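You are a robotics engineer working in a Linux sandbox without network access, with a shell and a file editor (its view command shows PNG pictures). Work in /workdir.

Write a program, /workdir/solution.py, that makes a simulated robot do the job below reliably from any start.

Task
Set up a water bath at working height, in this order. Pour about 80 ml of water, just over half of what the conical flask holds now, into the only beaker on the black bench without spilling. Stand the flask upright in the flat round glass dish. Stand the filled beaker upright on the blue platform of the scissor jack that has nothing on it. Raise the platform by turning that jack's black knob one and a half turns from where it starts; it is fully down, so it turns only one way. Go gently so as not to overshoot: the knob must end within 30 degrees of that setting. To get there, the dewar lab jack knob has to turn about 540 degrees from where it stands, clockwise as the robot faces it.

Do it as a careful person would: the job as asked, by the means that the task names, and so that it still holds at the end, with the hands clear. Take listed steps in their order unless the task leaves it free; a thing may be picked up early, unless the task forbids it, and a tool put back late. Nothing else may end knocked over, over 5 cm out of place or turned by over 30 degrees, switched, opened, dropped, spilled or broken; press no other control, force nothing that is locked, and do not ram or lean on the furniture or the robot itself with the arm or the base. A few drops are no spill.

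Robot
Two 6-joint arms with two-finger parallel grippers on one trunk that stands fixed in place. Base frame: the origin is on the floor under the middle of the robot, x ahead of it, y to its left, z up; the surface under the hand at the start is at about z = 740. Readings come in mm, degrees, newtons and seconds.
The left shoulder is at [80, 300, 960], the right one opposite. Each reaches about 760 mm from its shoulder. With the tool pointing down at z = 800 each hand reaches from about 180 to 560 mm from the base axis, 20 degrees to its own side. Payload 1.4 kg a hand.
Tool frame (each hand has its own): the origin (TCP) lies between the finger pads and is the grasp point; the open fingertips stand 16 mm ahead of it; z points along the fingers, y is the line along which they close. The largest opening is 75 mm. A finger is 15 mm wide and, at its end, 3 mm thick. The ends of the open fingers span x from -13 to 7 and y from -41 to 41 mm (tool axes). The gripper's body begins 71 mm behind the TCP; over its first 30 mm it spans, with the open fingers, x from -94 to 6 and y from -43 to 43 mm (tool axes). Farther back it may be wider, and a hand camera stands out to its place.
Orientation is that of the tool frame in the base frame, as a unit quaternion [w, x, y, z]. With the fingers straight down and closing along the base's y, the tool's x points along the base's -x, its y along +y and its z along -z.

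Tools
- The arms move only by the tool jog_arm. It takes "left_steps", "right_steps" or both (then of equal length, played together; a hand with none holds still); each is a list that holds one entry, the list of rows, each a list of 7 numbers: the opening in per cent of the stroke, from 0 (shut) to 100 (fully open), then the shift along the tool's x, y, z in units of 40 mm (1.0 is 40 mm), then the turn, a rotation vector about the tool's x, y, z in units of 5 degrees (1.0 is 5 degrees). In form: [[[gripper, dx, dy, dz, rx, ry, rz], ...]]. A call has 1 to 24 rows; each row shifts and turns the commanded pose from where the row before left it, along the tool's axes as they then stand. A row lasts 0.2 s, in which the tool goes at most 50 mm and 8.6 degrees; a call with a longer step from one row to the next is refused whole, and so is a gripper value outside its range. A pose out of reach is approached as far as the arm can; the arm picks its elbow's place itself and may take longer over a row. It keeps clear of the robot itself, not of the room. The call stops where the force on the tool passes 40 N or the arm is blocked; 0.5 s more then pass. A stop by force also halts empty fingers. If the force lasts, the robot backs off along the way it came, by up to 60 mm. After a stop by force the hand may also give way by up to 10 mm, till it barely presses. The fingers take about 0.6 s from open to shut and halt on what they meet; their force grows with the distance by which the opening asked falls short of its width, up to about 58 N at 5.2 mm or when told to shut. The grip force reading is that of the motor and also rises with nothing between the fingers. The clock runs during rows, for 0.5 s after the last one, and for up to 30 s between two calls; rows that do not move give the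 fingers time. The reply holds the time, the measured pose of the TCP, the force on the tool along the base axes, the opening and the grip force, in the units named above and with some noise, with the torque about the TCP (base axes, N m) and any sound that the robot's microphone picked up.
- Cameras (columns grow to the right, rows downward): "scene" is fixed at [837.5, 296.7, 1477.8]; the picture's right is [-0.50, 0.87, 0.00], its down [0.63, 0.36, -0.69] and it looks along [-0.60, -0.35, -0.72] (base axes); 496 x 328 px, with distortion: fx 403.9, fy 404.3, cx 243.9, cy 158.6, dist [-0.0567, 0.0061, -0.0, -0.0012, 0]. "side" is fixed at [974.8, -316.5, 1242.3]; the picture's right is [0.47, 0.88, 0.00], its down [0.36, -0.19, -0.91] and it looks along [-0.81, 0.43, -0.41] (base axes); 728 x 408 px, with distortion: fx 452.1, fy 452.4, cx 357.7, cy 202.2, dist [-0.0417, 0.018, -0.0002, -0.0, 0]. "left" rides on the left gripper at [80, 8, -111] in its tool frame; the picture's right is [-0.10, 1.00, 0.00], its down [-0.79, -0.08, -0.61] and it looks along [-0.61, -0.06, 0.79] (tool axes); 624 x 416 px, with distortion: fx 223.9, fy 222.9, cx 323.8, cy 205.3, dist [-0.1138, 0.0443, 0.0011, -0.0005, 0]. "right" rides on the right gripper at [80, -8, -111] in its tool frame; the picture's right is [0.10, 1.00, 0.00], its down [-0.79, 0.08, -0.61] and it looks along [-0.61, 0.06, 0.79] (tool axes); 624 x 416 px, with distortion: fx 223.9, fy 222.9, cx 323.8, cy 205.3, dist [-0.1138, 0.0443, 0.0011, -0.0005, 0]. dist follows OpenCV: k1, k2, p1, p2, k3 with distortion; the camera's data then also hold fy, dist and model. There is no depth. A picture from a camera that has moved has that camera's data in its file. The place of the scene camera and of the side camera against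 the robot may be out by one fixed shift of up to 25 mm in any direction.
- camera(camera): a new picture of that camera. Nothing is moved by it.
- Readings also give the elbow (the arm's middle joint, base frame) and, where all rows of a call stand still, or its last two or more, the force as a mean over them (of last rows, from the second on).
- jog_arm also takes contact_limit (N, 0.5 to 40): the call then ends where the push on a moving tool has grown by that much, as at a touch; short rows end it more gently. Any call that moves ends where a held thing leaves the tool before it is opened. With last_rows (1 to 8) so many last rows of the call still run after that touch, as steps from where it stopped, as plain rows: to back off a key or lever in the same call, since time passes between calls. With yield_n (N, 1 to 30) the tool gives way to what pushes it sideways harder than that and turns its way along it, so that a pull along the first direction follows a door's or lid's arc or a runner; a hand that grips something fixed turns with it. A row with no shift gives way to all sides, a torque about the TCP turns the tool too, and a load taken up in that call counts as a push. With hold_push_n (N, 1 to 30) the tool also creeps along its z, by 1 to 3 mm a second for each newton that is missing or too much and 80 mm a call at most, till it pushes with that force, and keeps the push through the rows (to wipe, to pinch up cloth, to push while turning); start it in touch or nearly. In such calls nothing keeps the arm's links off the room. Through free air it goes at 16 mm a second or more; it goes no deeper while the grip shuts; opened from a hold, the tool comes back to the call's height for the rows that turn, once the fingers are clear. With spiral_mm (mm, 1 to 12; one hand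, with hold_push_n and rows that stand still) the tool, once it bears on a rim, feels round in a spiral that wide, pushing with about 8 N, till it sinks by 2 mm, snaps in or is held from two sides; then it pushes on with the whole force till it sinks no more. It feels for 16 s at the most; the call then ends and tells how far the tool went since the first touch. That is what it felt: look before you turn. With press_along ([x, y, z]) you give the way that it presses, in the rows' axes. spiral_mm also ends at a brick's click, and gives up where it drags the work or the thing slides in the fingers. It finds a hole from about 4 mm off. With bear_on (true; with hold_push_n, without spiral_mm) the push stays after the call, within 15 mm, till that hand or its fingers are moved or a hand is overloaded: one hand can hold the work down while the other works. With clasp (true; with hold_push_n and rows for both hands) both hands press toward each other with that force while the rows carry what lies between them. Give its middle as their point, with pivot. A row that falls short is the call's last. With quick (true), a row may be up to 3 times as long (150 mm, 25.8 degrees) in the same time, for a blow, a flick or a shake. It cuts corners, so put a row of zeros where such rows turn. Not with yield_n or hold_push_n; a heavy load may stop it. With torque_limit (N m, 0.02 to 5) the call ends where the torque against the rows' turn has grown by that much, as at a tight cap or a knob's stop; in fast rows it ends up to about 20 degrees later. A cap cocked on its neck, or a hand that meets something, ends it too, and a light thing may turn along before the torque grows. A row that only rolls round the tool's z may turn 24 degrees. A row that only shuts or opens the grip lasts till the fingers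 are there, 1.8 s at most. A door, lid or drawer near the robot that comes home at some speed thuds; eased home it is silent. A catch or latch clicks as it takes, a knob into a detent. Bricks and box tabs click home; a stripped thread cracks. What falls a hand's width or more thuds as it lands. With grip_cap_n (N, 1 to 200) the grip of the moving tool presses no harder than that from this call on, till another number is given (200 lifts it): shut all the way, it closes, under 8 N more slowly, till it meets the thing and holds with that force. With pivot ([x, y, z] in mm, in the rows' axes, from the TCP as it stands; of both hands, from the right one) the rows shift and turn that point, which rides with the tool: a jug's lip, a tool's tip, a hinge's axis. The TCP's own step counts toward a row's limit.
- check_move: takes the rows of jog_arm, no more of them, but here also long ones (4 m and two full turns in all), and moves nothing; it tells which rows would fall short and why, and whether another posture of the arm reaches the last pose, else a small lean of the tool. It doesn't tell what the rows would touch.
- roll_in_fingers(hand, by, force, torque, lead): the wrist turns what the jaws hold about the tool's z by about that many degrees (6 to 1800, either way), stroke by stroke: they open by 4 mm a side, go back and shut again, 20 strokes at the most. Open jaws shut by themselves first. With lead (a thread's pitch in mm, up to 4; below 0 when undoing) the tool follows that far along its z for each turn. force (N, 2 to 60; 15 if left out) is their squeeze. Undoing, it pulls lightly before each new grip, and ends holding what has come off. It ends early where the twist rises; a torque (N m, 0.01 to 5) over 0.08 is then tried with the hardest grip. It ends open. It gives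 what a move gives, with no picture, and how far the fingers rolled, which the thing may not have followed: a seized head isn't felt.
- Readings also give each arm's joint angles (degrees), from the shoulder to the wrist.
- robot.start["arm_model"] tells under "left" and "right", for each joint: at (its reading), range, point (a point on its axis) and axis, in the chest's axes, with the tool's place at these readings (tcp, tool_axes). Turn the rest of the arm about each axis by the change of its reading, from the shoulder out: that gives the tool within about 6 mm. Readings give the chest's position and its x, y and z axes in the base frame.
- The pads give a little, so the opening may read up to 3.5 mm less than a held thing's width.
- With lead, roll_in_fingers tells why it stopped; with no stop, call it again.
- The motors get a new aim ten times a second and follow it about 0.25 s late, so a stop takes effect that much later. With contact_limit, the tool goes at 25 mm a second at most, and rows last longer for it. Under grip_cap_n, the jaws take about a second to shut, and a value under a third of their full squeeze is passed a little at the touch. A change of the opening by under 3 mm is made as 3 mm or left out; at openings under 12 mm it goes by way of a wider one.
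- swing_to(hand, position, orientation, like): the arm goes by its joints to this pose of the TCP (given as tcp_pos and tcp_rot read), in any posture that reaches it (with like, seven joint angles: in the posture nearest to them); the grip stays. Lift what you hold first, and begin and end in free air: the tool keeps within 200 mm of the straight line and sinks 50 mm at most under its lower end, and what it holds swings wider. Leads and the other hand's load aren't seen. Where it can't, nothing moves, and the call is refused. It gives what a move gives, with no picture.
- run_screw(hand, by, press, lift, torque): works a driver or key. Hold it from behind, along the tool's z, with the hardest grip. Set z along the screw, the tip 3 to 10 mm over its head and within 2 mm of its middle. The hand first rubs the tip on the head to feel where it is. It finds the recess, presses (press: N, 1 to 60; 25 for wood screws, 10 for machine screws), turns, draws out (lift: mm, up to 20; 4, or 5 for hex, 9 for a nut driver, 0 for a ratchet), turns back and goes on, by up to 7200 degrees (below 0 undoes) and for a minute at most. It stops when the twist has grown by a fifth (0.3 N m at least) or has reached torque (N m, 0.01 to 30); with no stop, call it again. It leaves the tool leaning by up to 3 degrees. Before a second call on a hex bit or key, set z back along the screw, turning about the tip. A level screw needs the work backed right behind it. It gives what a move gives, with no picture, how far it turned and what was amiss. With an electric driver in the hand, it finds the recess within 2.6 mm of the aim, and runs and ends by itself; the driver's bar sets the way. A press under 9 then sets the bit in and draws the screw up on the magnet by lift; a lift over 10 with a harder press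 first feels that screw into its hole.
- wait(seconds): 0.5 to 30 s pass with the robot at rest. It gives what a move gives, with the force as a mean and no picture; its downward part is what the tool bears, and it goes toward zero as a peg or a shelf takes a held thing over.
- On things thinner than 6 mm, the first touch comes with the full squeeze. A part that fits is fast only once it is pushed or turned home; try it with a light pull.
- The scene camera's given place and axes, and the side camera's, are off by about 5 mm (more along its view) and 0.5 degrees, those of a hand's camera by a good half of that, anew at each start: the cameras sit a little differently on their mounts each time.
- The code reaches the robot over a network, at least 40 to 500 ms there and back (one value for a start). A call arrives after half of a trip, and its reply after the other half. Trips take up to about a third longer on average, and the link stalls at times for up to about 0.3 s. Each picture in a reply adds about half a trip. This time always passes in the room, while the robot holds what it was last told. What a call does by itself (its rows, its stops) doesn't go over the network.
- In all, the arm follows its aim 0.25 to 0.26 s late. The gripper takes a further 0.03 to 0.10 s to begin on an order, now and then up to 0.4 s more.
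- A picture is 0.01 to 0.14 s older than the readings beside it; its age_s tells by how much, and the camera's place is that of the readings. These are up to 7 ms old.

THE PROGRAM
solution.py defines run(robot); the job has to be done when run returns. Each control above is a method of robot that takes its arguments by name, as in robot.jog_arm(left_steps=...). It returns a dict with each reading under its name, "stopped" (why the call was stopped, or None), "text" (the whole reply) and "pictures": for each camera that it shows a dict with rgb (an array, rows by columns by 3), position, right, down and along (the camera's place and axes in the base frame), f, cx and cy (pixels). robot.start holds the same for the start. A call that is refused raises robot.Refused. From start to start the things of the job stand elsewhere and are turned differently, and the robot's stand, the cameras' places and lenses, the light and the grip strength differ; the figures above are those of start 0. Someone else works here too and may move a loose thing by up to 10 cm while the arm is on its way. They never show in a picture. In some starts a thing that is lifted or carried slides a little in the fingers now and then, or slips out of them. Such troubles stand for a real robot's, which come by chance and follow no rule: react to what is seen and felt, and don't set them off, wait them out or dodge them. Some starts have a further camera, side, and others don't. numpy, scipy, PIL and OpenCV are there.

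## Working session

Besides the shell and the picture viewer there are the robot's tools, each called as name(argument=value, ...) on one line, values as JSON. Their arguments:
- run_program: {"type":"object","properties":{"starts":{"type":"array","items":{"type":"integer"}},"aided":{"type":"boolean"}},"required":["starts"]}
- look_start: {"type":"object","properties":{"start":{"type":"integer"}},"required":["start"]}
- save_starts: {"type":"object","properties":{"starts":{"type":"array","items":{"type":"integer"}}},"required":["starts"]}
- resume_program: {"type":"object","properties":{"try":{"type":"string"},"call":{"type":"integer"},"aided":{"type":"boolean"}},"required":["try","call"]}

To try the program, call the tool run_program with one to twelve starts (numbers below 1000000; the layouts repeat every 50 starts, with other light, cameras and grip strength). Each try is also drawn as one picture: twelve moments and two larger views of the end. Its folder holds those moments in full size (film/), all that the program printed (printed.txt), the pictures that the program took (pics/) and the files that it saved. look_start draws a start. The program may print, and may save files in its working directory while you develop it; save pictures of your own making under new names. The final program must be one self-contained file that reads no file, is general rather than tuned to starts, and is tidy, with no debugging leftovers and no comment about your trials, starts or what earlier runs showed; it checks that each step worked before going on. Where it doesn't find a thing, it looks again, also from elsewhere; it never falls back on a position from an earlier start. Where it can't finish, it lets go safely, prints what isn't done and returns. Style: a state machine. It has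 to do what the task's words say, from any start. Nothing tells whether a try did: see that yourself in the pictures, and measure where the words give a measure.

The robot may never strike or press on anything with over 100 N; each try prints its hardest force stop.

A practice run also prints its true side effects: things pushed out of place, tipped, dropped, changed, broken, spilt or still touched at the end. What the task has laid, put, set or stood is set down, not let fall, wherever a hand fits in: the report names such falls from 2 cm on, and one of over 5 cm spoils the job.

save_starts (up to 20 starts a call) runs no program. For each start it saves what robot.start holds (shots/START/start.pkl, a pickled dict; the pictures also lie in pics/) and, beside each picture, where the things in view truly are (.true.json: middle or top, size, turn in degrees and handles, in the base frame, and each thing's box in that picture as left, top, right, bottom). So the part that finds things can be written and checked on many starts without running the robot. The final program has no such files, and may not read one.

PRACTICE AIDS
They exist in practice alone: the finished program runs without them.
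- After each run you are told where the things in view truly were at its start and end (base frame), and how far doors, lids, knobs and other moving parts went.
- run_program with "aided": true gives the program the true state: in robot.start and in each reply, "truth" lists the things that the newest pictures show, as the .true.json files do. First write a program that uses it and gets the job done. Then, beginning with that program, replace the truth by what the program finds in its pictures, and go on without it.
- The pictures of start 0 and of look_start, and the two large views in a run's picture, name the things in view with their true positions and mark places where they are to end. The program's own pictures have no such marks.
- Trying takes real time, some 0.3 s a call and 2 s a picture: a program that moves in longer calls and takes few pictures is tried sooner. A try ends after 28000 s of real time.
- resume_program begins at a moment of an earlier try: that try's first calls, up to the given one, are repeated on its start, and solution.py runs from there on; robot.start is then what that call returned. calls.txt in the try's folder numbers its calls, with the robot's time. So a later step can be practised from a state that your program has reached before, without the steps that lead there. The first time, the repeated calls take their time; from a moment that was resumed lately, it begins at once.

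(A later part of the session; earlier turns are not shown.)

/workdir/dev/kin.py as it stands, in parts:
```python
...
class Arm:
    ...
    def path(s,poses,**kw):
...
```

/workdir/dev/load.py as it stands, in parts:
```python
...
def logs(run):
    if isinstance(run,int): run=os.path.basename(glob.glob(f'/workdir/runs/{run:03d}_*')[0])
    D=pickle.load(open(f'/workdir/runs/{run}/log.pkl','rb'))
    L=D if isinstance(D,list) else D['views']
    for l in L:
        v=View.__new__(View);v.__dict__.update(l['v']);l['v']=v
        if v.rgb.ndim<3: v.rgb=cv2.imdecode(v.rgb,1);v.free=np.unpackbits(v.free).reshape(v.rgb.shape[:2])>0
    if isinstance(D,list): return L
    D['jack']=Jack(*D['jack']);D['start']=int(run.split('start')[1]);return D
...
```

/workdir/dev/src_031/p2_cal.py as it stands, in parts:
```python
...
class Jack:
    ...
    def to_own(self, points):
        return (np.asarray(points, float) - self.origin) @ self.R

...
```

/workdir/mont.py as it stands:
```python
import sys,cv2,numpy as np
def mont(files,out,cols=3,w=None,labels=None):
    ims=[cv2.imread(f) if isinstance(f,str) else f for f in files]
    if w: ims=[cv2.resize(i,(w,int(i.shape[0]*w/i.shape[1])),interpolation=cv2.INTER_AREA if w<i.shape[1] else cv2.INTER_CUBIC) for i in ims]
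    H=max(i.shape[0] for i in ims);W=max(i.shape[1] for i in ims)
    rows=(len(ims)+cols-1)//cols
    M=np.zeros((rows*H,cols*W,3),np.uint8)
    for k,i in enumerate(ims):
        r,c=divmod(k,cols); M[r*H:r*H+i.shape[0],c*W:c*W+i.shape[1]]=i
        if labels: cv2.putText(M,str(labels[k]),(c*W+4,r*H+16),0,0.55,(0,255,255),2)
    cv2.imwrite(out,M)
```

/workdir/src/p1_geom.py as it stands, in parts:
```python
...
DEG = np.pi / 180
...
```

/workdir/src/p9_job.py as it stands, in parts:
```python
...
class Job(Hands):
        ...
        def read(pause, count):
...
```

```bash
cd /workdir; awk '$1>=690 && $1<=805' runs/032_start127/trace.txt | cut -c1-250 | head -120; cat dev/q.py; cat dev/trace.py
```

```text
  696 lobes 51 m 0.63
  696 read_knob [] -> None KNOB sum 243.7 truth 243.9
  705 stroke !! Trouble('the fingers missed the knob')
705 turn_knob !! Trouble('the fingers missed the knob')
  706 free_hand ['left'] -> None 
  712 free_hand ['right'] -> None 
720 recover [] -> next_step 
  720 plan_strokes [] -> ('right', -1, np.float64(-12.5), np.float64(-50.0)) 
  725 lobes 0 m 0.65
  725 read_knob [] -> None KNOB sum 244.1 truth 243.9
  751 lobes 35 m 0.67
  751 read_knob [] -> None KNOB sum 279.1 truth 278.8
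  768 lobes 18 m 0.66
  768 read_knob [] -> None KNOB sum 313.6 truth 313.5
  785 lobes 19 m 0.70
  785 read_knob [] -> None KNOB sum 366.0 truth 313.5
  802 lobes 48 m 0.66
  802 read_knob [] -> None KNOB sum 395.0 truth 344.8
exec(open('/workdir/dev/load.py').read())
def show(D,t0=0,t1=1e9,hand=None,names=('conical flask','lab beaker','petri dish')):
    for r in D['q']:
        if t0<=r['t']<=t1 and (hand is None or r['hand']==hand):
            o=[(t['name'][:3],t['centre'],t['tilt']) for t in r['truth'] or [] if t['name'] in names]
            print('%.1f'%r['t'],r['hand'][0],'/'.join(r['tag'].split('/')[-2:]),'n',r['n'],'p',r['pose'][0].round(1),'w',r['width'],'F',r['force'],r['stopped'] or '',*o)
if __name__=='__main__':
    D=logs(sys.argv[1] if '_' in sys.argv[1] else int(sys.argv[1]));show(D,float(sys.argv[2]),float(sys.argv[3]),sys.argv[4] if len(sys.argv)>4 else None)
import traceback,functools
TRACE=[];JOB=[None]
def tr(*a): TRACE.append('  '*TAG[0].count('/')+'%.0f '%LAST[0].get('time_s',0)+' '.join(map(str,a)))
def tv(name,key):
    for r in [LAST[0]]+QLOG[::-1][:30]:
        for t in r.get('truth') or []:
            if t['name']==name: return t.get(key)
def traced(cls,name,show=True):
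    f=getattr(cls,name)
    @functools.wraps(f)
    def g(self,*a,**k):
        old=TAG[0];TAG[0]=(old+'/' if old else '')+name
        try:
            r=f(self,*a,**k)
            if show: tr(name,[getattr(x,'name',x) for x in a if isinstance(x,(str,Glass,int))],'->',getattr(r,'__name__',r if not isinstance(r,View) else ''),note(self,name))
            return r
        except Exception as e:
            tr(name,'!!',repr(e));raise
        finally: TAG[0]=old
    setattr(cls,name,g)
def note(job,name):
    if name=='read_knob': return 'KNOB sum %.1f truth %s'%(job.turned,tv('dewar lab jack knob','now'))
    if name=='survey': return {k.name:v.round(1).tolist() for k,v in job.places.items()}
    if name=='let_go': return [(n[:7],tv(n,'centre'),tv(n,'tilt')) for k,n in NAMES]
    if name in('take','check_grip'): return [(a.width,round(dip_of(a.grasp),1)) for a in job.arms.values() if a.thing]
    return ''
for n in 'prepare survey locate spot arrange pour fill put_flask_back stand_flask check_flask stand_beaker turn_knob take stand let_go read_knob plan_strokes check_grip recover free_hand withdraw seat_flask aim_at_dish touch_down lower check_beaker'.split(): traced(Job,n)
for n in 'find_jack plan_pour plan_watch carry stroke close_in tip_to'.split(): traced(Job,n,False)
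_ml=LevelGauge.millilitres
def millilitres(s,v):
    r=_ml(s,v);a=JOB[0].arms[JOB[0].pourer];tr('ML %.1f floor %.2f tilt %.1f true %s'%(r,s.floor,np.arccos(a.load_pose[1][2,2])/DEG,tv('conical flask','tilt')));return r
LevelGauge.millilitres=millilitres
_fit=fit_in_hand
def fit_in_hand(thing,view,tool,grasp,*a):
    m,g=_fit(thing,view,tool,grasp,*a);tr('FIT',thing.name,'foot shift',((g[0]-grasp[0])@grasp[1]).round(1),'ddip %.1f m %.2f'%(dip_of(g)-dip_of(grasp),m),'true tilt',tv(dict(NAMES)[thing.name],'tilt'));return m,g
_lp=lobe_phase
def lobe_phase(*a):
    r=_lp(*a);tr('lobes %.0f m %.2f'%r);return r
_fl=Glass.fit_lean
def fl(s,*a):
    r=_fl(s,*a);tr('LEAN m %.2f'%r[0],r[1],r[2],'true',tv('conical flask','tilt'));return r
Glass.fit_lean=fl
def finish(job):
    dump(job);open('trace.txt','w').write('\n'.join(TRACE)+'\n')
```

```bash
cd /workdir; cat src/p5_arm.py src/p4_knob.py src/p8_hands.py
```

```text
# ---------------------------------------------------------------- moving an arm

class Trouble(Exception):
    """A step did not work."""


class Arm:
    """Moves one hand to true poses, allowing for the calibration and for the lag and sag of its soft joints."""

    STIFFNESS = np.array([80.0, 80, 80, 10, 10, 10])

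    def __init__(self, robot, hand, calibration):
        self.robot, self.hand, self.calibration = robot, hand, calibration
        self.opening = 100.0
        self.sag, self.direction = np.zeros(6), np.zeros(6)
        self.thing, self.grasp, self.taken_from, self.mass, self.held_width = None, None, None, 0.0, 0.0
        self.read(robot.start)
        self.command, self.target, self.in_step = self.reading, self.q, True

    def read(self, reply):
        w, x, y, z = reply[self.hand + "_tcp_rot"]
        self.reading = (np.array(reply[self.hand + "_tcp_pos"], float), Rotation.from_quat([x, y, z, w]).as_matrix())
        self.q = np.delete(np.array(reply[self.hand + "_joint angles"], float), 2)
        self.width = float(reply[self.hand + "_grip_width"])
        self.force = np.array(reply.get(self.hand + "_mean force", reply[self.hand + "_contact_force"]), float)
        self.reply = reply

    @property
    def pose(self):
        """Where the tool truly is."""
        p0, R0 = forward(self.hand, self.q)
        p, R = self.calibration.true_pose(self.hand, self.q)
        return p + R @ R0.T @ (self.reading[0] - p0), R @ R0.T @ self.reading[1]

    @property
    def load_pose(self):
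        """Where the held thing truly is."""
        return compose(self.pose, self.grasp)

    @property
    def load_balls(self):
        return None if self.thing is None else balls_at(self.thing.balls(), self.grasp)

    @property
    def aim(self):
        """The true pose that the tool was last sent to."""
        return self.calibration.true_pose(self.hand, self.target)

    def joints(self, pose):
        q = self.calibration.joints_for(self.hand, pose)
        if joint_margin(q) < -6:
            raise Trouble("a pose is out of the %s arm's reach" % self.hand)
        return np.clip(q, JOINT_LOW + 1, JOINT_HIGH - 1)

    def lag(self, q):
        """Degrees by which friction holds each joint back; the shoulder's grows with the reach."""
        reach = np.hypot(*(forward(self.hand, q)[0] - arm_root(self.hand))[:2])
        return np.array([0.18, max(0.2, (reach - 90) / 480), 0.42, 0.27, 0.25, 0.27])

    def droop(self, q):
        """Degrees by which the load pulls each joint off its command."""
        if not self.mass:
            return np.zeros(6)
        centre = (self.grasp[0] + 45 * self.grasp[1][:, 2], np.eye(3))
        heights = np.array([compose(forward(self.hand, q + d), centre)[0][2] for d in np.vstack([np.zeros(6), np.eye(6)])])
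        return -9.81e-3 * self.mass * (heights[1:] - heights[0]) / DEG ** 2 / self.STIFFNESS

    def _command_for(self, q):
        moving = abs(q - self.target) > 0.04
        self.direction = np.where(moving, np.sign(q - self.target), self.direction)
        self.target = q
        command = q + self.sag + self.lag(q) * self.direction - self.droop(q)
        return forward(self.hand, np.clip(command, JOINT_LOW + 0.3, JOINT_HIGH - 0.3))

    def _send(self, commands, **options):
        """Plays commanded poses as rows. Returns why the robot stopped, or None."""
        rows, last = [], self.command
        for command in commands:
            for p, R in between(last, command, 48, 8.4):
                rows.append([self.opening, *(last[1].T @ (p - last[0]) / 40), *(turn_of(last[1].T @ R) / 5)])
                last = (p, R)
        self.command = last
        for k in range(0, len(rows), 24):
            steps = [[[float(x) for x in row] for row in rows[k:k + 24]]]
            self.read(self.robot.jog_arm(**{self.hand + "_steps": steps}, **options))
            stop = self.reply["stopped"] or ("out of reach" if "hand out of reach" in self.reply["text"] else None)
            if stop:
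                self.command, self.target, self.direction = self.reading, self.q, np.zeros(6)
                self.in_step = False
                return stop
        return None

    def regain_step(self):
        """After a stop the robot's commanded pose is known only roughly; an absolute move makes it exact again."""
        if self.in_step:
            return
        x, y, z, w = Rotation.from_matrix(self.command[1]).as_quat()
        try:
            self.read(self.robot.swing_to(hand=self.hand, position=self.command[0].tolist(), orientation=[w, x, y, z],
                                          like=np.insert(self.q, 2, 0).tolist()))
            self.in_step = not self.reply["stopped"]
        except self.robot.Refused:
            pass

    def lead(self, poses):
        """One row for each true pose."""
        stop = self.follow_joints([self.joints(pose) for pose in poses])
        if stop:
            raise Trouble("the %s arm was stopped: %s" % (self.hand, stop))

    def follow_joints(self, path, **options):
        return self._send([self._command_for(q) for q in path], **options)

    def move(self, pose, step=20.0, angle=5.0):
        """Straight line to a true pose."""
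        self.lead(smooth([self.aim, pose], step, angle))

    def rest(self, rows=2, **options):
        return self._send([self.command] * rows, **options)

    def bear(self, mass):
        """Takes up a weight (kg), or hands it over to what the thing stands on, without moving the tool."""
        commands, sag = [], self.sag
        for share, self.mass in zip(np.linspace(1, 0, 6), np.linspace(self.mass, mass, 6)):
            self.sag, self.direction = sag * share, self.direction * share
            commands.append(self._command_for(self.target))
        return self._send(commands[1:])

    def relax(self):
        """Stops pressing and bearing: commands the pose that the tool has."""
        self.sag, self.direction, self.mass = np.zeros(6), np.zeros(6), 0.0
        self.target = self.joints(self.pose)
        return self._send(between(self.command, self._command_for(self.target), 3, 1))

    def grip(self, width, rows=1, **options):
        self.opening = float(np.clip(width / 0.75, 0, 100))
        return self.rest(rows, **options)

    def settle(self, pose=None, tolerance=1.0, tries=5):
        """Works the joints through their friction until the tool is at the pose. Returns the error left, in mm."""
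        pose = self.aim if pose is None else pose
        goal = self.joints(pose)
        for attempt in range(tries + 1):
            p, R = self.pose
            error = np.linalg.norm(p - pose[0]) + 1.0 * np.linalg.norm(turn_of(R.T @ pose[1]))
            if error < tolerance or attempt == tries:
                return error
            miss = goal - self.joints(self.pose)
            wanted = abs(miss) > 0.06
            self.sag = self.sag + wanted * (miss - (goal - self.target))
            self.direction = np.where(wanted, np.sign(miss), self.direction)
            self.target = np.where(wanted, goal, self.target)
            self._send([self._command_for(self.target)] * 2)

    def glance(self):
        """A picture from the hand's camera, placed by the calibration as it stands."""
        view = View(self.hand, self.robot.camera(camera=self.hand)["pictures"][self.hand])
        view.joints = self.q
        view.hide_hand(self.width)
        self.calibration.place(view)
        return view

    def look(self, spread=0.3):
        """A picture taken at rest; where it shows the jack, it also improves the calibration."""
        self.rest(2)
        view = self.glance()
        self.calibration.add(view, spread)
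        return view


# ---------------------------------------------------------------- the knob

KNOB_X, KNOB_Z, KNOB_RISE = -125.5, BENCH + 28, 7.5 / 540
KNOB_FACE, LOBES = -133.0, 7


def lobe_phase(view, jack, height):
    """Fits the dark star of the knob's face: (a lobe's angle clockwise from straight up, match from 0 to 1)."""
    cell, half = 0.5, 36.0
    face = plan_grid((0, 0), half, cell, 0)
    right, up = face[..., 0], face[..., 1]
    grey = sample(view.layer("grey"), view.project(jack.to_base(np.stack([KNOB_FACE + 0 * up, -right, height + up], -1))))
    radius, angle = np.hypot(right, up), np.arctan2(right, up)
    dark = np.percentile(grey[radius < 20], 40)
    light = np.clip((grey - dark) / (0.25 * dark), 0, 1).astype(np.float32)
    inner, best = slice(12, -12), (0.0, -1.0)
    for phase in np.arange(0, 360 / LOBES, 1.0):
        beyond = (radius - 22 - 2 * np.cos(LOBES * (angle - phase * DEG)))[inner, inner]
        edge = (beyond * np.exp(-(beyond / 3) ** 2)).astype(np.float32)
        edge = np.maximum(edge, 0) / edge[edge > 0].sum() - np.minimum(edge, 0) / edge[edge < 0].sum()
        match = float(cv2.matchTemplate(light, edge, cv2.TM_CCORR).max())
        if match > best[1]:
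            best = (phase, match)
    return best


# ---------------------------------------------------------------- handling the glassware

GRIP_HEIGHT, GRIP_WIDTH = {FLASK: 117.0, BEAKER: 50.0}, {FLASK: 35.5, BEAKER: 69.0}
AZIMUTHS = sorted(range(-110, 111, 10), key=abs)
SIGHT_DIP = 32.0  # with flatter fingers the camera does not show the foot of a held thing
ON_RIM, IN_DISH = 14.0, 11.5  # the flask's foot is as wide as the dish, and sinks into it only this little
TO_THE_BEAD = 26.0  # a flask that slides through the fingers is caught by its bead


def nominal_grasp(thing, dip):
    """The thing's pose in the tool's axes, with the fingers `dip` degrees below level; its own x is where they head."""
    return invert((GRIP_HEIGHT[thing] * UP, tool_axes(0, dip)))


def dip_of(grasp):
    return -np.arcsin(grasp[1][2, 2]) / DEG


def holding(place, az, grasp, axes=np.eye(3)):
    """The tool's pose when what it holds is at a place, upright unless `axes` lean, and the fingers head to `az`."""
    return compose((place, axes @ rot_z(az)), invert(grasp))


def backed_off(pose, distance):
    return moved(pose, -distance * pose[1][:, 2])


def sighting(grip, grasp, distance=75.0):
    """A pose short of a grip, with the fingers dipped so far that the camera shows the whole thing."""
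    p, R = backed_off(grip, distance)
    return p, R @ rot_y(max(10.0, 43 - dip_of(grasp)))


class Hands(Rig):
    """Takes things and stands them down."""

    def plan_grip(self, hand, thing, place, grasp, axes=np.eye(3)):
        """From which azimuth the hand can take the thing at a place, or leave it there: (azimuth, margin)."""
        bearing = azimuth(place - arm_root(hand))
        there = [other for other, known in self.places.items() if other is thing or apart(known, place) < 25]

        def poses_of(az):
            pose = holding(place, az, grasp, axes)
            return pose, backed_off(pose, 75), moved(pose, 30 * UP), sighting(pose, grasp), sighting(pose, grasp, 48)

        return self.best(hand, [bearing + a for a in AZIMUTHS], poses_of, self.room(hand, there, PARKED), plenty=20)

    def plan_transfer(self, thing, goals, hands, dips):
        """The first hand, dip and goal with room to take the thing from its place to there, else the roomiest."""
        best = (None, 2.0)
        for hand, dip in itertools.product(hands, dips):
            grasp = nominal_grasp(thing, dip)
            at_start = self.plan_grip(hand, thing, self.places[thing], grasp, self.axes_of(thing))[1]
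            for goal in goals if at_start > best[1] else ():
                margin = min(at_start, self.plan_grip(hand, thing, goal, grasp)[1])
                if margin >= 12:
                    return hand, dip, goal
                if margin > best[1]:
                    best = ((hand, dip, goal), margin)
        if best[0] is None:
            raise Trouble("there is no room to move the %s" % thing.name)
        return best[0]

    def spare_places(self, hand, thing, grasp, near, needed):
        """Free places on the bench where the hand can leave the thing with this margin, the nearest first."""
        spots = self.jack.to_base(plan_grid((-50, 0), 300, 20, BENCH).reshape(-1, 3))
        gaps = self.room(hand, [thing], PARKED).gaps(np.c_[spots + 20 * UP, np.full(len(spots), thing.radius)], False)
        spots = spots[(gaps > 30) & (self.jack.to_own(spots)[:, 0] > BENCH_EDGE + 50)]
        return (spot for spot in sorted(spots, key=lambda spot: apart(spot, near))
                if self.plan_grip(hand, thing, spot, grasp)[1] > needed)

    def close_in(self, hand, thing, grasp):
        """Brings the open fingers round a thing, looking as it goes. Returns the azimuth to which they head."""
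        arm = self.arms[hand]
        for _ in range(5):
            known, axes = self.places[thing], self.axes_of(thing)
            az, margin = self.plan_grip(hand, thing, known, grasp, axes)
            if margin < 2:
                raise Trouble("the %s cannot be gripped where it stands" % thing.name)
            self.go(hand, sighting(holding(known, az, grasp, axes), grasp))
            place = self.spot(thing, arm.look())
            hidden = place is None
            place = self.places[thing] = self.locate(thing, hand) if hidden else place
            if np.linalg.norm(place - known) > 7:
                continue
            if hidden:
                self.go(hand, sighting(holding(place, az, grasp, axes), grasp))
            arm.move(sighting(holding(place, az, grasp, axes), grasp, 48), 10)
            nearer, match = (place, 1.0) if hidden else thing.refine([arm.look()], place, axes)
            if match > 0.6 * thing.threshold and apart(nearer, place) < 4:
                self.places[thing] = (place + nearer) / 2
                grip = holding(self.places[thing], az, grasp, axes)
                arm.move(backed_off(grip, 35), 8)
                arm.settle(tolerance=2, tries=2)
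                arm.move(grip, 7)
                arm.settle(tolerance=2, tries=2)
                return az
            arm.move(sighting(holding(place, az, grasp, axes), grasp), 10)
        raise Trouble("the %s does not stay in place" % thing.name)

    def take(self, hand, thing, dip, mass):
        """Grips a thing and lifts it clear."""
        arm, grasp = self.arms[hand], nominal_grasp(thing, dip)
        arm.grip(75)
        az = self.close_in(hand, thing, grasp)
        arm.grip(0, rows=2)
        if abs(arm.width - GRIP_WIDTH[thing]) > 5:
            raise Trouble("the fingers missed the %s" % thing.name)
        arm.thing, arm.taken_from, arm.held_width = thing, self.places.pop(thing), arm.width
        place, axes = compose(invert(arm.pose), (arm.taken_from, self.axes_of(thing) @ rot_z(az)))
        arm.grasp = (place * [1, 0, 1], rot_y(turn_of(axes @ grasp[1].T)[1]) @ grasp[1])
        self.leans.pop(thing, None)
        arm.target = arm.joints(arm.pose)
        arm.bear(mass)
        arm.move(holding(arm.taken_from + 28 * UP, az, arm.grasp), 8)
        self.check_grip(hand)

    def follow_load(self, hand):
        """Looks how the held thing lies in the fingers now. Returns the picture, and whether it has slid down."""
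        arm = self.arms[hand]
        view = arm.look()
        if arm.width < arm.held_width - 7:
            raise Trouble("the %s has slipped out" % arm.thing.name)
        whole = dip_of(arm.grasp) > SIGHT_DIP
        shape, pivots = HELD_FLASK if arm.thing is FLASK else arm.thing, range(-12, 13, 2) if whole else (-3, 0, 3)
        kept, lower = (fit_in_hand(shape, view, arm.pose, arm.grasp, pivots, slides, (-1, 0, 1), 1.2)
                       for slides in (np.arange(-6, 8, 1.5), np.arange(-36, -11, 1.5)))
        slid = lower[0] > max(kept[0] + 0.07, 0.65 * shape.threshold)
        if arm.thing is FLASK and arm.width > arm.held_width + 1.2:
            slid, arm.grasp = True, (arm.grasp[0] - TO_THE_BEAD * arm.grasp[1][:, 2], arm.grasp[1])
        elif slid:
            arm.grasp = lower[1]
        elif whole and arm.thing is FLASK:
            match, grasp = fit_in_hand(FLASK, view, arm.pose, arm.grasp, np.arange(-16, 16.1, 0.5), [0], np.arange(-3, 3.1, 0.5), 0.8)
            arm.grasp = grasp if match > FLASK.threshold else arm.grasp
        elif whole and kept[0] > shape.threshold and abs(dip_of(kept[1]) - dip_of(arm.grasp)) > 5:
            arm.grasp = kept[1]
        arm.held_width = arm.width
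        return view, slid

    def check_grip(self, hand):
        """Makes sure that the thing is still held as it was taken. Returns the picture."""
        view, slid = self.follow_load(hand)
        if slid:
            raise Trouble("the %s has slid in the fingers" % self.arms[hand].thing.name)
        return view

    def bring(self, hand, place, height):
        """Carries the held thing to hang upright over a place. Returns the azimuth to which the fingers head."""
        arm = self.arms[hand]
        az, margin = self.plan_grip(hand, arm.thing, place, arm.grasp)
        if margin < 0:
            raise Trouble("the %s cannot be set down there" % arm.thing.name)
        self.carry(hand, holding(place + height * UP, az, arm.grasp))
        return az

    def touch_down(self, hand, place, az):
        """Lowers the held thing toward a place in small steps. Returns the height at which it stops following, or None."""
        arm = self.arms[hand]
        arm.move(holding(place + 6 * UP, az, arm.grasp), 3)
        for _ in range(8):
            before = arm.load_pose[0][2]
            arm.lead(between(arm.aim, moved(arm.aim, -3 * UP), 1.6, 1))
            if before - arm.load_pose[0][2] < 1.2 and arm.pose[0][2] > arm.aim[0][2] + 2:
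                return arm.load_pose[0][2]
        return None

    def lower(self, hand, place):
        """Lowers the held thing upright onto a place. Returns whether it came all the way down."""
        arm = self.arms[hand]
        foot, axes = arm.load_pose
        if apart(foot, place) < 15 and foot[2] < place[2] + 12:
            az = azimuth(axes[:, 0])
        else:
            az = self.bring(hand, place, 28)
            self.follow_load(hand)
            arm.move(holding(place + 18 * UP, az, arm.grasp), 6)
            arm.settle(tolerance=2.5, tries=3)
        self.touch_down(hand, place, az)
        return arm.load_pose[0][2] < place[2] + 11

    def stand(self, hand, place):
        """Sets the held thing down at a place; if something is in the way there, at a spare place on the bench."""
        arm = self.arms[hand]
        if not self.lower(hand, place) and place[2] == BENCH:
            arm.move(moved(arm.aim, 35 * UP), 8)
            spare = (spot for spot in self.spare_places(hand, arm.thing, arm.grasp, place, 9) if apart(spot, place) > 110)
            place = next(spare, place)
            self.lower(hand, place)
        self.let_go(hand, place)

    def put_back(self, hand, suits=lambda place: True):
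        """Stands the held thing on the bench: where it came from, or else on the nearest spare place that suits."""
        arm = self.arms[hand]
        places = itertools.chain([arm.taken_from] if arm.taken_from[2] == BENCH else [],
                                 self.spare_places(hand, arm.thing, arm.grasp, arm.taken_from, 6))
        self.stand(hand, next(filter(suits, places), arm.taken_from))

    def let_go(self, hand, place):
        """Hands the weight over to the support, opens the fingers and draws them away."""
        arm = self.arms[hand]
        arm.relax()
        self.places[arm.thing], arm.thing = place, None
        arm.grip(75, rows=2)
        arm.move(backed_off(arm.aim, 75), 8)

    def free_hand(self, hand):
        """After trouble: stands down what the hand still holds, or else opens it and draws it back."""
        arm = self.arms[hand]
        arm.rest(2)
        if arm.thing is not None and arm.width > arm.held_width - 7:
            arm.regain_step()
            return self.put_back(hand)
        if arm.thing is not None:
            self.places[arm.thing], arm.thing = self.landing(arm.load_pose[0]), None
            arm.bear(0.0)
        if arm.opening < 100 or self.room(hand).clearance(arm, arm.q, arm.width) < 5:
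            arm.grip(34 if self.at_the_knob(hand) else 75, rows=2)
            arm.move(backed_off(arm.aim, 60), 8)
        arm.regain_step()

    def landing(self, point):
        """Where a thing comes to stand that leaves the fingers at this point."""
        if (abs(self.jack.to_own(point)[:2]) < PLATE_HALF + 15).all():
            return at_height(point, PLATE_TOP)
        return at_height(point, BENCH + IN_DISH * (DISH in self.places and apart(point, self.places[DISH]) < 20))

    def at_the_knob(self, hand):
        return np.linalg.norm(self.jack.to_own(self.arms[hand].pose[0]) - [KNOB_X, 0, KNOB_Z]) < 66
```

```bash
cd /workdir; cat > dev/k.py <<'EOF'
exec(open('/workdir/dev/load.py').read())
D=logs(sys.argv[1]);t0,t1=float(sys.argv[2]),float(sys.argv[3])
J=D['jack']
for r in D['q']:
    if t0<=r['t']<=t1:
        kn=[t.get('now') for t in r['truth'] or [] if t['name']=='dewar lab jack knob']
        p=J.to_own(r['pose'][0]); out=-r['pose'][1][:,2]@J.R
        print('%.1f'%r['t'],r['hand'][0],'/'.join(r['tag'].split('/')[-2:]),'n',r['n'],'p',p.round(1),'r %.1f'%np.hypot(p[1],p[2]-768),'a %.1f'%(np.arctan2(out[1],out[2])/DEG),'w',r['width'],'F',r['force'],r['stopped'] or '',kn)
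EOF
python3 dev/k.py 032_start127 660 835
```

```text
660.2 r turn_knob/stroke n 6 p [-125.6  -37.6  806.3] r 53.6 a -49.4 w 34.3 F [ 2.9  2.6 -2. ]  [175.1]
661.1 l turn_knob n 1 p [-231.6   -1.9  891. ] r 123.0 a 0.3 w 75.1 F [-0.02  0.39  0.33]  [175.1]
662.2 l turn_knob/read_knob n 2 p [-231.6   -1.9  891. ] r 123.0 a 0.3 w 75.1 F [-0.3   0.32  0.96]  [175.1]
665.3 r turn_knob/stroke n 10 p [-125.   -11.1  824.5] r 57.5 a -12.9 w 34.3 F [-9.1 -6.  -1.7]  [175.1]
667.4 r turn_knob/stroke n 7 p [-125.2   -4.8  799.4] r 31.8 a -13.0 w 34.3 F [-7.6 -4.8  0.7]  [175.1]
668.5 r turn_knob/stroke n 2 p [-125.3   -7.4  795.2] r 28.2 a -12.8 w 34.3 F [ 6.3  3.9 -0.5]  [175.1]
669.6 r turn_knob/stroke n 2 p [-124.8   -4.5  799.7] r 32.0 a -13.3 w 34.3 F [-6.5 -4.1  0.2]  [175.1]
670.9 r turn_knob/stroke n 2 p [-124.5   -4.1  799.1] r 31.4 a -12.9 w 13.5 F [-8.2  -5.01  0.26]  [175.1]
674.1 r turn_knob/stroke n 13 p [-125.2  -23.3  794.1] r 35.0 a -48.6 w 13.5 F [ 1.3 -0.5  3.6]  [209.4]
675.4 r turn_knob/stroke n 2 p [-123.9  -18.6  798. ] r 35.3 a -49.9 w 34.3 F [-0.89 -0.66  1.98]  [209.4]
677.3 r turn_knob/stroke n 6 p [-125.3  -37.9  808.5] r 55.5 a -49.9 w 34.3 F [ 4.2  1.5 -2. ]  [209.4]
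678.2 l turn_knob n 1 p [-231.7   -2.   890.7] r 122.7 a 0.3 w 75.1 F [-0.42  0.49  0.88]  [209.4]
679.3 l turn_knob/read_knob n 2 p [-231.7   -2.   890.7] r 122.7 a 0.3 w 75.1 F [-0.46  0.28  1.  ]  [209.4]
682.4 r turn_knob/stroke n 10 p [-125.1  -11.2  826.9] r 59.9 a -13.1 w 34.3 F [-10.7  -6.2  -0.2]  [209.4]
684.5 r turn_knob/stroke n 7 p [-124.7   -3.5  799.9] r 32.1 a -12.8 w 34.3 F [1.1 0.6 0.9]  [209.4]
685.5 r turn_knob/stroke n 2 p [-126.   -9.  797.] r 30.4 a -13.0 w 34.3 F [11.9  7.3 -0.7]  [209.4]
686.6 r turn_knob/stroke n 2 p [-125.3   -4.2  801.7] r 33.9 a -13.2 w 34.3 F [-1.6 -0.6  1.1]  [209.4]
687.9 r turn_knob/stroke n 2 p [-126.2   -4.3  800.1] r 32.4 a -12.9 w 13.5 F [-6.43 -5.06  0.54]  [209.4]
691.2 r turn_knob/stroke n 13 p [-124.6  -24.6  794.3] r 36.1 a -48.4 w 13.5 F [-1.2 -0.7  5. ]  [243.9]
692.5 r turn_knob/stroke n 2 p [-123.9  -17.8  799.8] r 36.5 a -50.3 w 34.3 F [-0.25 -0.57  2.18]  [243.9]
694.4 r turn_knob/stroke n 6 p [-126.1  -39.5  807.5] r 55.9 a -49.7 w 34.3 F [ 3.9  3.  -2.3]  [243.9]
695.3 l turn_knob n 1 p [-231.6   -2.   890.6] r 122.6 a 0.5 w 75.1 F [-1.18  0.6   0.36]  [243.9]
696.4 l turn_knob/read_knob n 2 p [-231.6   -2.   890.6] r 122.6 a 0.5 w 75.1 F [-0.44  0.5   0.46]  [243.9]
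699.5 r turn_knob/stroke n 10 p [-126.1  -12.   824.8] r 58.0 a -12.7 w 34.3 F [-11.6  -8.3  -0.3]  [243.9]
701.6 r turn_knob/stroke n 7 p [-126.3   -5.   800.8] r 33.2 a -13.0 w 34.3 F [-3.7 -3.5  0.6]  [243.9]
702.7 r turn_knob/stroke n 2 p [-126.    -8.9  790.9] r 24.5 a -12.0 w 34.3 F [-2.3 -1.1  0.5]  [243.9]
703.8 r turn_knob/stroke n 2 p [-126.2   -4.9  805.7] r 38.0 a -13.1 w 34.3 F [ 7.   4.2 -1.4]  [243.9]
705.1 r turn_knob/stroke n 2 p [-126.5   -3.7  807.6] r 39.7 a -13.4 w 0.0 F [ 7.63  4.82 -0.74]  [243.9]
706.2 l recover/free_hand n 2 p [-231.4   -2.   890.6] r 122.6 a 0.5 w 75.1 F [-1.04  0.33  0.76]  [243.9]
707.3 r recover/free_hand n 2 p [-126.5   -3.7  807.7] r 39.8 a -13.4 w 0.0 F [ 6.11  3.68 -0.56]  [243.9]
709.6 r recover/free_hand n 2 p [-126.    -4.1  807. ] r 39.2 a -13.4 w 34.0 F [-0.17 -0.26  0.33]  [243.9]
712.5 r recover/free_hand n 11 p [-126.2  -17.2  864.2] r 97.7 a -13.4 w 34.0 F [10.1  6.8  1. ]  [243.9]
715.9 l recover n 13 p [-433.6  193.6 1086.2] r 372.4 a -29.4 w 75.1 F [-4.8 -1.4 -5.7]  [243.9]
719.8 r recover n 16 p [  65.9 -300.8 1078.9] r 432.6 a -23.5 w 34.0 F [4.  0.8 3.3]  [243.9]
720.8 r turn_knob n 1 p [  66.3 -301.1 1078.7] r 432.7 a -23.5 w 34.0 F [2.8  0.18 2.77]  [243.9]
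724.1 l turn_knob n 13 p [-231.1    1.8  896. ] r 128.0 a 0.1 w 75.1 F [0.  0.2 3.9]  [243.9]
725.2 l turn_knob/read_knob n 2 p [-230.9    0.7  896.1] r 128.1 a 0.4 w 75.1 F [ 0.04 -0.2   1.79]  [243.9]
728.9 l turn_knob/stroke n 13 p [-432.4  195.4 1082.2] r 370.0 a -29.3 w 75.1 F [-0.2 -1.4 -3.8]  [243.9]
733.8 r turn_knob/stroke n 21 p [-130.5  -13.2  842.9] r 76.0 a -13.0 w 34.0 F [-1.7 -1.1  0.4]  [243.9]
736.7 r turn_knob/stroke n 10 p [-127.7   -3.4  798.1] r 30.3 a -13.1 w 34.0 F [6.4 3.9 0.1]  [243.9]
737.7 r turn_knob/stroke n 2 p [-126.3   -9.3  796.1] r 29.6 a -12.4 w 34.0 F [ 2.   1.7 -1.3]  [243.9]
738.8 r turn_knob/stroke n 2 p [-125.9   -6.3  799.8] r 32.4 a -12.9 w 34.0 F [-0.7 -0.8  0.4]  [243.9]
740.2 r turn_knob/stroke n 2 p [-125.3   -6.2  799.7] r 32.3 a -12.5 w 13.5 F [-7.54 -4.77  0.1 ]  [243.8]
743.5 r turn_knob/stroke n 13 p [-124.2  -25.7  793. ] r 35.8 a -48.1 w 13.5 F [-1.   0.1  4.7]  [278.8]
744.8 r turn_knob/stroke n 2 p [-122.3  -19.   798.6] r 36.0 a -50.3 w 34.3 F [1.27 0.85 0.84]  [278.8]
746.6 r turn_knob/stroke n 6 p [-123.3  -38.1  809.5] r 56.4 a -50.3 w 34.3 F [ 3.1  2.8 -2.5]  [278.8]
749.9 l turn_knob n 13 p [-230.3    0.4  898.2] r 130.2 a -0.1 w 75.1 F [-0.1  0.1  2.5]  [278.8]
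751.0 l turn_knob/read_knob n 2 p [-230.1    0.1  897.9] r 129.9 a 0.2 w 75.1 F [0.02 0.57 1.95]  [278.8]
754.1 r turn_knob/stroke n 10 p [-123.9  -13.3  826.9] r 60.4 a -12.8 w 34.3 F [-13.   -7.7  -1.2]  [278.8]
756.1 r turn_knob/stroke n 7 p [-123.    -6.1  803.2] r 35.7 a -13.2 w 34.3 F [-3.3 -2.6  0.9]  [278.8]
757.2 r turn_knob/stroke n 2 p [-127.3   -8.   796.5] r 29.6 a -12.2 w 34.3 F [-12.9  -9.2   0. ]  [278.8]
758.3 r turn_knob/stroke n 2 p [-124.    -6.6  797.1] r 29.9 a -12.3 w 34.3 F [-5.7 -3.5 -1.2]  [278.8]
759.8 r turn_knob/stroke n 2 p [-123.9   -6.   796.7] r 29.4 a -12.5 w 13.5 F [1.72 1.28 0.48]  [278.8]
763.1 r turn_knob/stroke n 13 p [-124.   -23.3  791. ] r 32.7 a -47.6 w 13.5 F [-1.2 -0.6  3.2]  [313.4]
764.4 r turn_knob/stroke n 2 p [-122.1  -14.5  797.1] r 32.5 a -50.2 w 33.5 F [-1.56 -0.55  1.52]  [313.5]
766.3 r turn_knob/stroke n 6 p [-123.   -34.6  805.6] r 51.1 a -49.8 w 33.5 F [ 2.9  3.3 -1.8]  [313.5]
767.2 l turn_knob n 1 p [-230.6   -0.5  896.6] r 128.6 a 0.3 w 75.1 F [-0.22  0.46  1.43]  [313.5]
768.3 l turn_knob/read_knob n 2 p [-230.6   -0.5  896.6] r 128.6 a 0.4 w 75.1 F [-0.08  0.25  1.29]  [313.5]
771.1 r turn_knob/stroke n 9 p [-124.7  -11.1  825.1] r 58.2 a -15.3 w 33.5 F [-10.8  -8.2  -0.9]  [313.5]
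773.2 r turn_knob/stroke n 7 p [-125.1   -4.2  799.3] r 31.6 a -15.0 w 33.5 F [-7.2 -3.8 -0.4]  [313.5]
774.3 r turn_knob/stroke n 2 p [-124.3   -8.3  797.8] r 30.9 a -14.9 w 33.5 F [ 7.7  4.6 -1.5]  [313.5]
775.4 r turn_knob/stroke n 2 p [-126.5   -5.8  804. ] r 36.4 a -15.5 w 33.5 F [-1.3 -0.7 -1.5]  [313.5]
776.7 r turn_knob/stroke n 2 p [-126.3   -4.8  806.2] r 38.5 a -15.6 w 13.5 F [ 1.2   0.27 -0.7 ]  [313.5]
779.9 r turn_knob/stroke n 12 p [-124.4  -14.3  805. ] r 39.6 a -48.8 w 13.5 F [1.  0.2 4.1]  [313.5]
781.2 r turn_knob/stroke n 2 p [-125.2  -16.   803.6] r 39.1 a -48.6 w 34.3 F [1.13 0.86 1.44]  [313.5]
783.0 r turn_knob/stroke n 6 p [-127.6  -38.9  812.5] r 59.1 a -48.2 w 34.3 F [ 2.7  2.3 -1.3]  [313.5]
783.9 l turn_knob n 1 p [-231.    -0.8  895.8] r 127.8 a 0.3 w 75.1 F [-0.32  0.6   1.31]  [313.5]
785.0 l turn_knob/read_knob n 2 p [-231.    -0.8  895.8] r 127.8 a 0.3 w 75.1 F [-0.22  0.66  1.25]  [313.5]
787.9 r turn_knob/stroke n 9 p [-127.6  -13.   828.7] r 62.1 a -14.3 w 34.3 F [-9.8 -5.7 -1.1]  [313.5]
790.0 r turn_knob/stroke n 7 p [-127.5   -3.7  804.6] r 36.8 a -14.9 w 34.3 F [1.9 0.9 1.5]  [313.5]
791.1 r turn_knob/stroke n 2 p [-125.2  -10.1  797.9] r 31.5 a -13.0 w 34.3 F [-9.4 -5.5 -0.4]  [313.5]
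792.2 r turn_knob/stroke n 2 p [-126.1   -4.8  801.8] r 34.2 a -14.2 w 34.3 F [ 2.5  1.  -1.5]  [313.5]
793.5 r turn_knob/stroke n 2 p [-125.6   -3.9  803. ] r 35.2 a -14.7 w 13.5 F [ 8.92  5.66 -0.13]  [313.6]
796.6 r turn_knob/stroke n 12 p [-124.4  -23.   796.8] r 36.9 a -47.5 w 13.5 F [-0.8  0.7  4.3]  [344.8]
797.9 r turn_knob/stroke n 2 p [-123.8  -18.5  800.6] r 37.5 a -48.9 w 34.3 F [-0.09 -0.31  1.43]  [344.8]
799.8 r turn_knob/stroke n 6 p [-126.5  -37.2  809.8] r 56.0 a -48.9 w 34.3 F [ 2.3  3.3 -2.6]  [344.8]
800.6 l turn_knob n 1 p [-231.2   -1.   895.3] r 127.3 a 0.3 w 75.1 F [-0.08  0.01  1.18]  [344.8]
801.7 l turn_knob/read_knob n 2 p [-231.2   -1.   895.3] r 127.3 a 0.3 w 75.1 F [-0.58  0.55  1.25]  [344.8]
804.7 r turn_knob/stroke n 9 p [-124.8  -11.4  827.7] r 60.8 a -13.4 w 34.3 F [-10.1  -6.6  -0.9]  [344.8]
806.9 r turn_knob/stroke n 7 p [-125.3   -4.1  801.1] r 33.3 a -13.5 w 34.3 F [ 0.4 -0.2 -0.1]  [344.8]
808.0 r turn_knob/stroke n 2 p [-127.8  -10.   800.8] r 34.3 a -12.5 w 34.3 F [12.6  7.6 -1.1]  [344.8]
809.0 r turn_knob/stroke n 2 p [-123.    -4.1  803.6] r 35.8 a -13.7 w 34.3 F [-7.  -4.2  0.8]  [344.8]
810.4 r turn_knob/stroke n 2 p [-123.5   -3.8  802.2] r 34.4 a -13.6 w 13.5 F [-7.24 -4.7   0.69]  [344.8]
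813.6 r turn_knob/stroke n 13 p [-123.9  -22.7  797.3] r 37.0 a -48.0 w 13.5 F [-1.  -0.5  5.2]  [376.4]
814.9 r turn_knob/stroke n 2 p [-122.5  -15.7  802.2] r 37.7 a -49.9 w 34.3 F [-2.46 -1.47  2.79]  [376.4]
816.8 r turn_knob/stroke n 6 p [-123.9  -36.   810.2] r 55.5 a -49.7 w 34.3 F [ 3.5  2.1 -2.2]  [376.4]
817.8 l turn_knob n 1 p [-231.4   -1.4  895.1] r 127.1 a 0.4 w 75.1 F [-0.32  0.14  0.79]  [376.4]
818.9 l turn_knob/read_knob n 2 p [-231.4   -1.4  895. ] r 127.0 a 0.4 w 75.1 F [-0.59  0.5   0.79]  [376.4]
821.7 r turn_knob/stroke n 9 p [-122.   -13.7  825.8] r 59.4 a -17.6 w 34.3 F [-7.6 -5.8 -0.7]  [376.4]
823.8 r turn_knob/stroke n 7 p [-123.4   -5.9  800.3] r 32.9 a -17.4 w 34.3 F [-10.3  -6.8   0.3]  [376.4]
824.9 r turn_knob/stroke n 2 p [-125.    -6.6  800.9] r 33.6 a -17.5 w 34.3 F [ 6.   2.1 -0.4]  [376.4]
826.1 r turn_knob/stroke n 2 p [-126.    -7.1  801. ] r 33.7 a -17.5 w 13.5 F [ 4.92  3.11 -0.32]  [376.6]
829.0 r turn_knob/stroke n 11 p [-123.7  -22.1  795.7] r 35.4 a -44.4 w 13.5 F [ 2.6  2.  -0.5]  [402.9]
830.3 r turn_knob/stroke n 2 p [-124.6  -20.6  796.5] r 35.2 a -45.4 w 34.3 F [ 1.4   1.04 -0.88]  [403.0]
832.2 r turn_knob/stroke n 6 p [-124.7  -36.7  814.7] r 59.4 a -46.0 w 34.3 F [ 3.   2.6 -2.6]  [403.0]
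833.1 l turn_knob n 1 p [-231.3   -1.2  894.7] r 126.7 a 0.4 w 75.1 F [-0.34  0.53  0.61]  [403.0]
834.2 l turn_knob/read_knob n 2 p [-231.3   -1.2  894.6] r 126.6 a 0.4 w 75.1 F [-0.34  0.14  0.56]  [403.0]
```

```bash
cd /workdir; cat > dev/k2.py <<'EOF'
exec(open('/workdir/dev/load.py').read())
import glob,os
for run in sys.argv[1:]:
  for d in sorted(glob.glob('runs/%s_start*'%run)):
    if not os.path.exists(d+'/log.pkl'): continue
    D=logs(d.split('/')[1]);J=D['jack'];Q=[r for r in D['q'] if r['tag'].endswith('stroke')]
    out=[];first=[]
    for i,(a,b) in enumerate(zip(Q,Q[1:])):
        if a['width']>25 and b['width']<25 and a['hand']==b['hand']:
            p=J.to_own(b['pose'][0]);out.append(np.hypot(p[1],p[2]-768))
            j=i
            while Q[j]['n']<=2:j-=1
            p=J.to_own(Q[j]['pose'][0]);first.append(np.hypot(p[1],p[2]-768))
    if out:
        ms=[float(l.split()[-1]) for l in open(d+'/trace.txt') if ' lobes ' in l]
        pl=[l.strip() for l in open(d+'/trace.txt') if 'plan_strokes' in l][0].replace('np.float64','')
        print(d,pl.split('->')[1],'minmatch',min(ms) if ms else None,'\n  first',np.round(first).astype(int),'\n  pinch',np.round(out).astype(int))
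EOF
python3 dev/k2.py 018 021 022 028 032; grep -h "ML" runs/032_start*/trace.txt | awk '{print $1,$3,$7,$9}' | tr '\n' ';' | cut -c1-3000
```

```text
runs/018_start1  ('right', -1, 15, -50) minmatch 0.73 
  first [27 29 32 31 28 32 33 32 33 34] 
  pinch [25 27 32 34 33 32 33 33 35 39]
runs/018_start3  ('left', 1, 55, 0) minmatch 0.72 
  first [29 28 29 29 29 28 31 33 33 33 34] 
  pinch [29 28 28 28 29 31 31 32 33 33 33]
runs/021_start19  ('right', -1, (-5.0), (-25.0)) minmatch 0.64 
  first [29 29 28 29 31 31 29 30 30 28 34 33 29 31 33 33 29 28 34 36 34 36 31 35 35 35 32 36 36 35 36] 
  pinch [28 27 27 27 29 30 29 28 30 34 30 32 29 31 30 33 27 37 33 35 34 33 34 35 35 33 33 34 33 35 35]
runs/022_start4  ('left', 1, (55.0), (-7.5)) minmatch 0.69 
  first [28 28 29 29 29 30 31 32 34 34] 
  pinch [27 27 28 29 29 30 31 32 34 33]
runs/022_start6  ('left', 1, (55.0), (-5.0)) minmatch 0.74 
  first [29 30 29 29 30 30 31 33 31 32] 
  pinch [29 29 29 29 30 30 31 30 31 32]
runs/032_start108  ('left', 1, (55.0), (2.5)) minmatch 0.67 
  first [29 29 30 30 30 30 31 31 31 31 32 34] 
  pinch [28 28 29 29 30 30 31 31 31 31 32 34]
runs/032_start115  ('left', -1, (7.5), (-50.0)) minmatch 0.55 
  first [25 22 27 29 25 27 25 33 34 34 36] 
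  pinch [27 26 29 28 35 28 37 33 34 34 38]
runs/032_start127  ('right', -1, (-12.5), (-50.0)) minmatch 0.62 
  first [28 27 26 31 32 32 32 33 30 36 32 37 33 33 37 37 35] 
  pinch [28 28 27 30 30 31 32 40 32 29 38 35 34 34 36 34 35]
runs/032_start137  ('right', -1, (17.5), (-50.0)) minmatch 0.8 
  first [27 28 29 28 31 30 31 32 33] 
  pinch [26 28 28 30 30 32 32 34 33]
158 0.0 72.0 72;162 0.0 73.5 74;166 0.0 75.4 76;169 0.0 77.1 77;173 0.0 78.9 79;177 0.0 80.9 81;181 10.5 82.5 83;184 25.3 84.0 84;188 32.2 85.1 85;192 49.6 86.4 87;197 61.0 87.5 88;197 61.8 87.5 88;202 62.7 87.9 88;202 62.7 87.9 88;207 72.3 89.0 89;207 72.3 89.0 89;212 73.2 89.2 89;212 72.3 89.2 89;216 80.1 89.8 90;216 79.3 89.8 90;225 81.0 83.5 83;225 81.0 83.5 83;225 81.0 83.5 83;190 0.0 71.4 72;195 0.0 73.4 74;200 0.0 75.0 75;204 0.0 76.6 77;209 0.0 78.6 79;213 0.0 80.2 80;218 0.0 81.9 82;223 30.5 84.1 84;227 43.5 85.3 85;231 61.8 86.8 87;237 61.0 87.2 87;237 61.0 87.2 87;243 65.3 88.4 88;243 66.2 88.4 88;250 73.2 88.8 89;250 73.2 88.8 89;256 75.8 88.8 89;256 76.6 88.8 89;262 77.5 89.4 89;262 78.4 89.4 89;271 79.3 83.1 83;271 79.3 83.1 83;271 79.3 83.1 83;183 0.0 71.7 68;187 0.0 73.4 69;191 0.0 75.4 71;195 0.0 77.1 72;200 0.0 78.8 74;204 0.0 80.7 75;208 0.0 82.0 76;212 0.0 83.9 77;216 0.0 85.9 79;220 0.0 87.4 81;224 0.0 89.5 82;228 25.3 91.5 84;232 34.8 92.3 85;236 46.2 93.9 86;242 60.1 95.0 87;242 61.0 95.0 87;247 67.1 95.8 88;247 67.9 95.8 88;252 71.4 96.3 89;252 71.4 96.3 89;258 74.9 96.7 89;258 74.9 96.7 89;263 78.4 97.0 89;263 78.4 97.0 89;272 73.2 90.7 83;272 73.2 90.7 83;272 73.2 90.7 83;280 79.3 97.4 90;280 81.9 97.4 90;289 77.5 91.0 83;289 76.6 91.0 83;289 76.6 91.0 83;136 0.0 72.1 69;140 0.0 73.7 70;145 0.0 75.7 72;150 0.0 77.4 74;154 0.0 78.8 75;159 0.0 80.9 77;163 0.0 82.9 79;168 0.0 84.5 81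;172 15.7 86.5 82;177 20.0 87.4 83;181 36.6 88.8 85;186 47.0 90.0 86;192 54.9 91.6 88;192 67.1 91.6 88;198 63.6 92.3 88;198 64.4 92.3 88;204 78.4 93.1 89;204 77.5 93.1 89;213 74.0 86.5 82;213 73.2 86.5 82;213 73.2 86.5 82;222 73.2 93.1 89;222 73.2 93.1 89;228 70.5 93.2 89;228 74.0 93.2 89;234 76.6 94.0 90;234 76.6 94.0 90;240 79.3 94.0 90;240 79.3 94.0 90;249 82.7 87.7 84;249 82.7 87.7 84;249 82.7 87.7 84;
```

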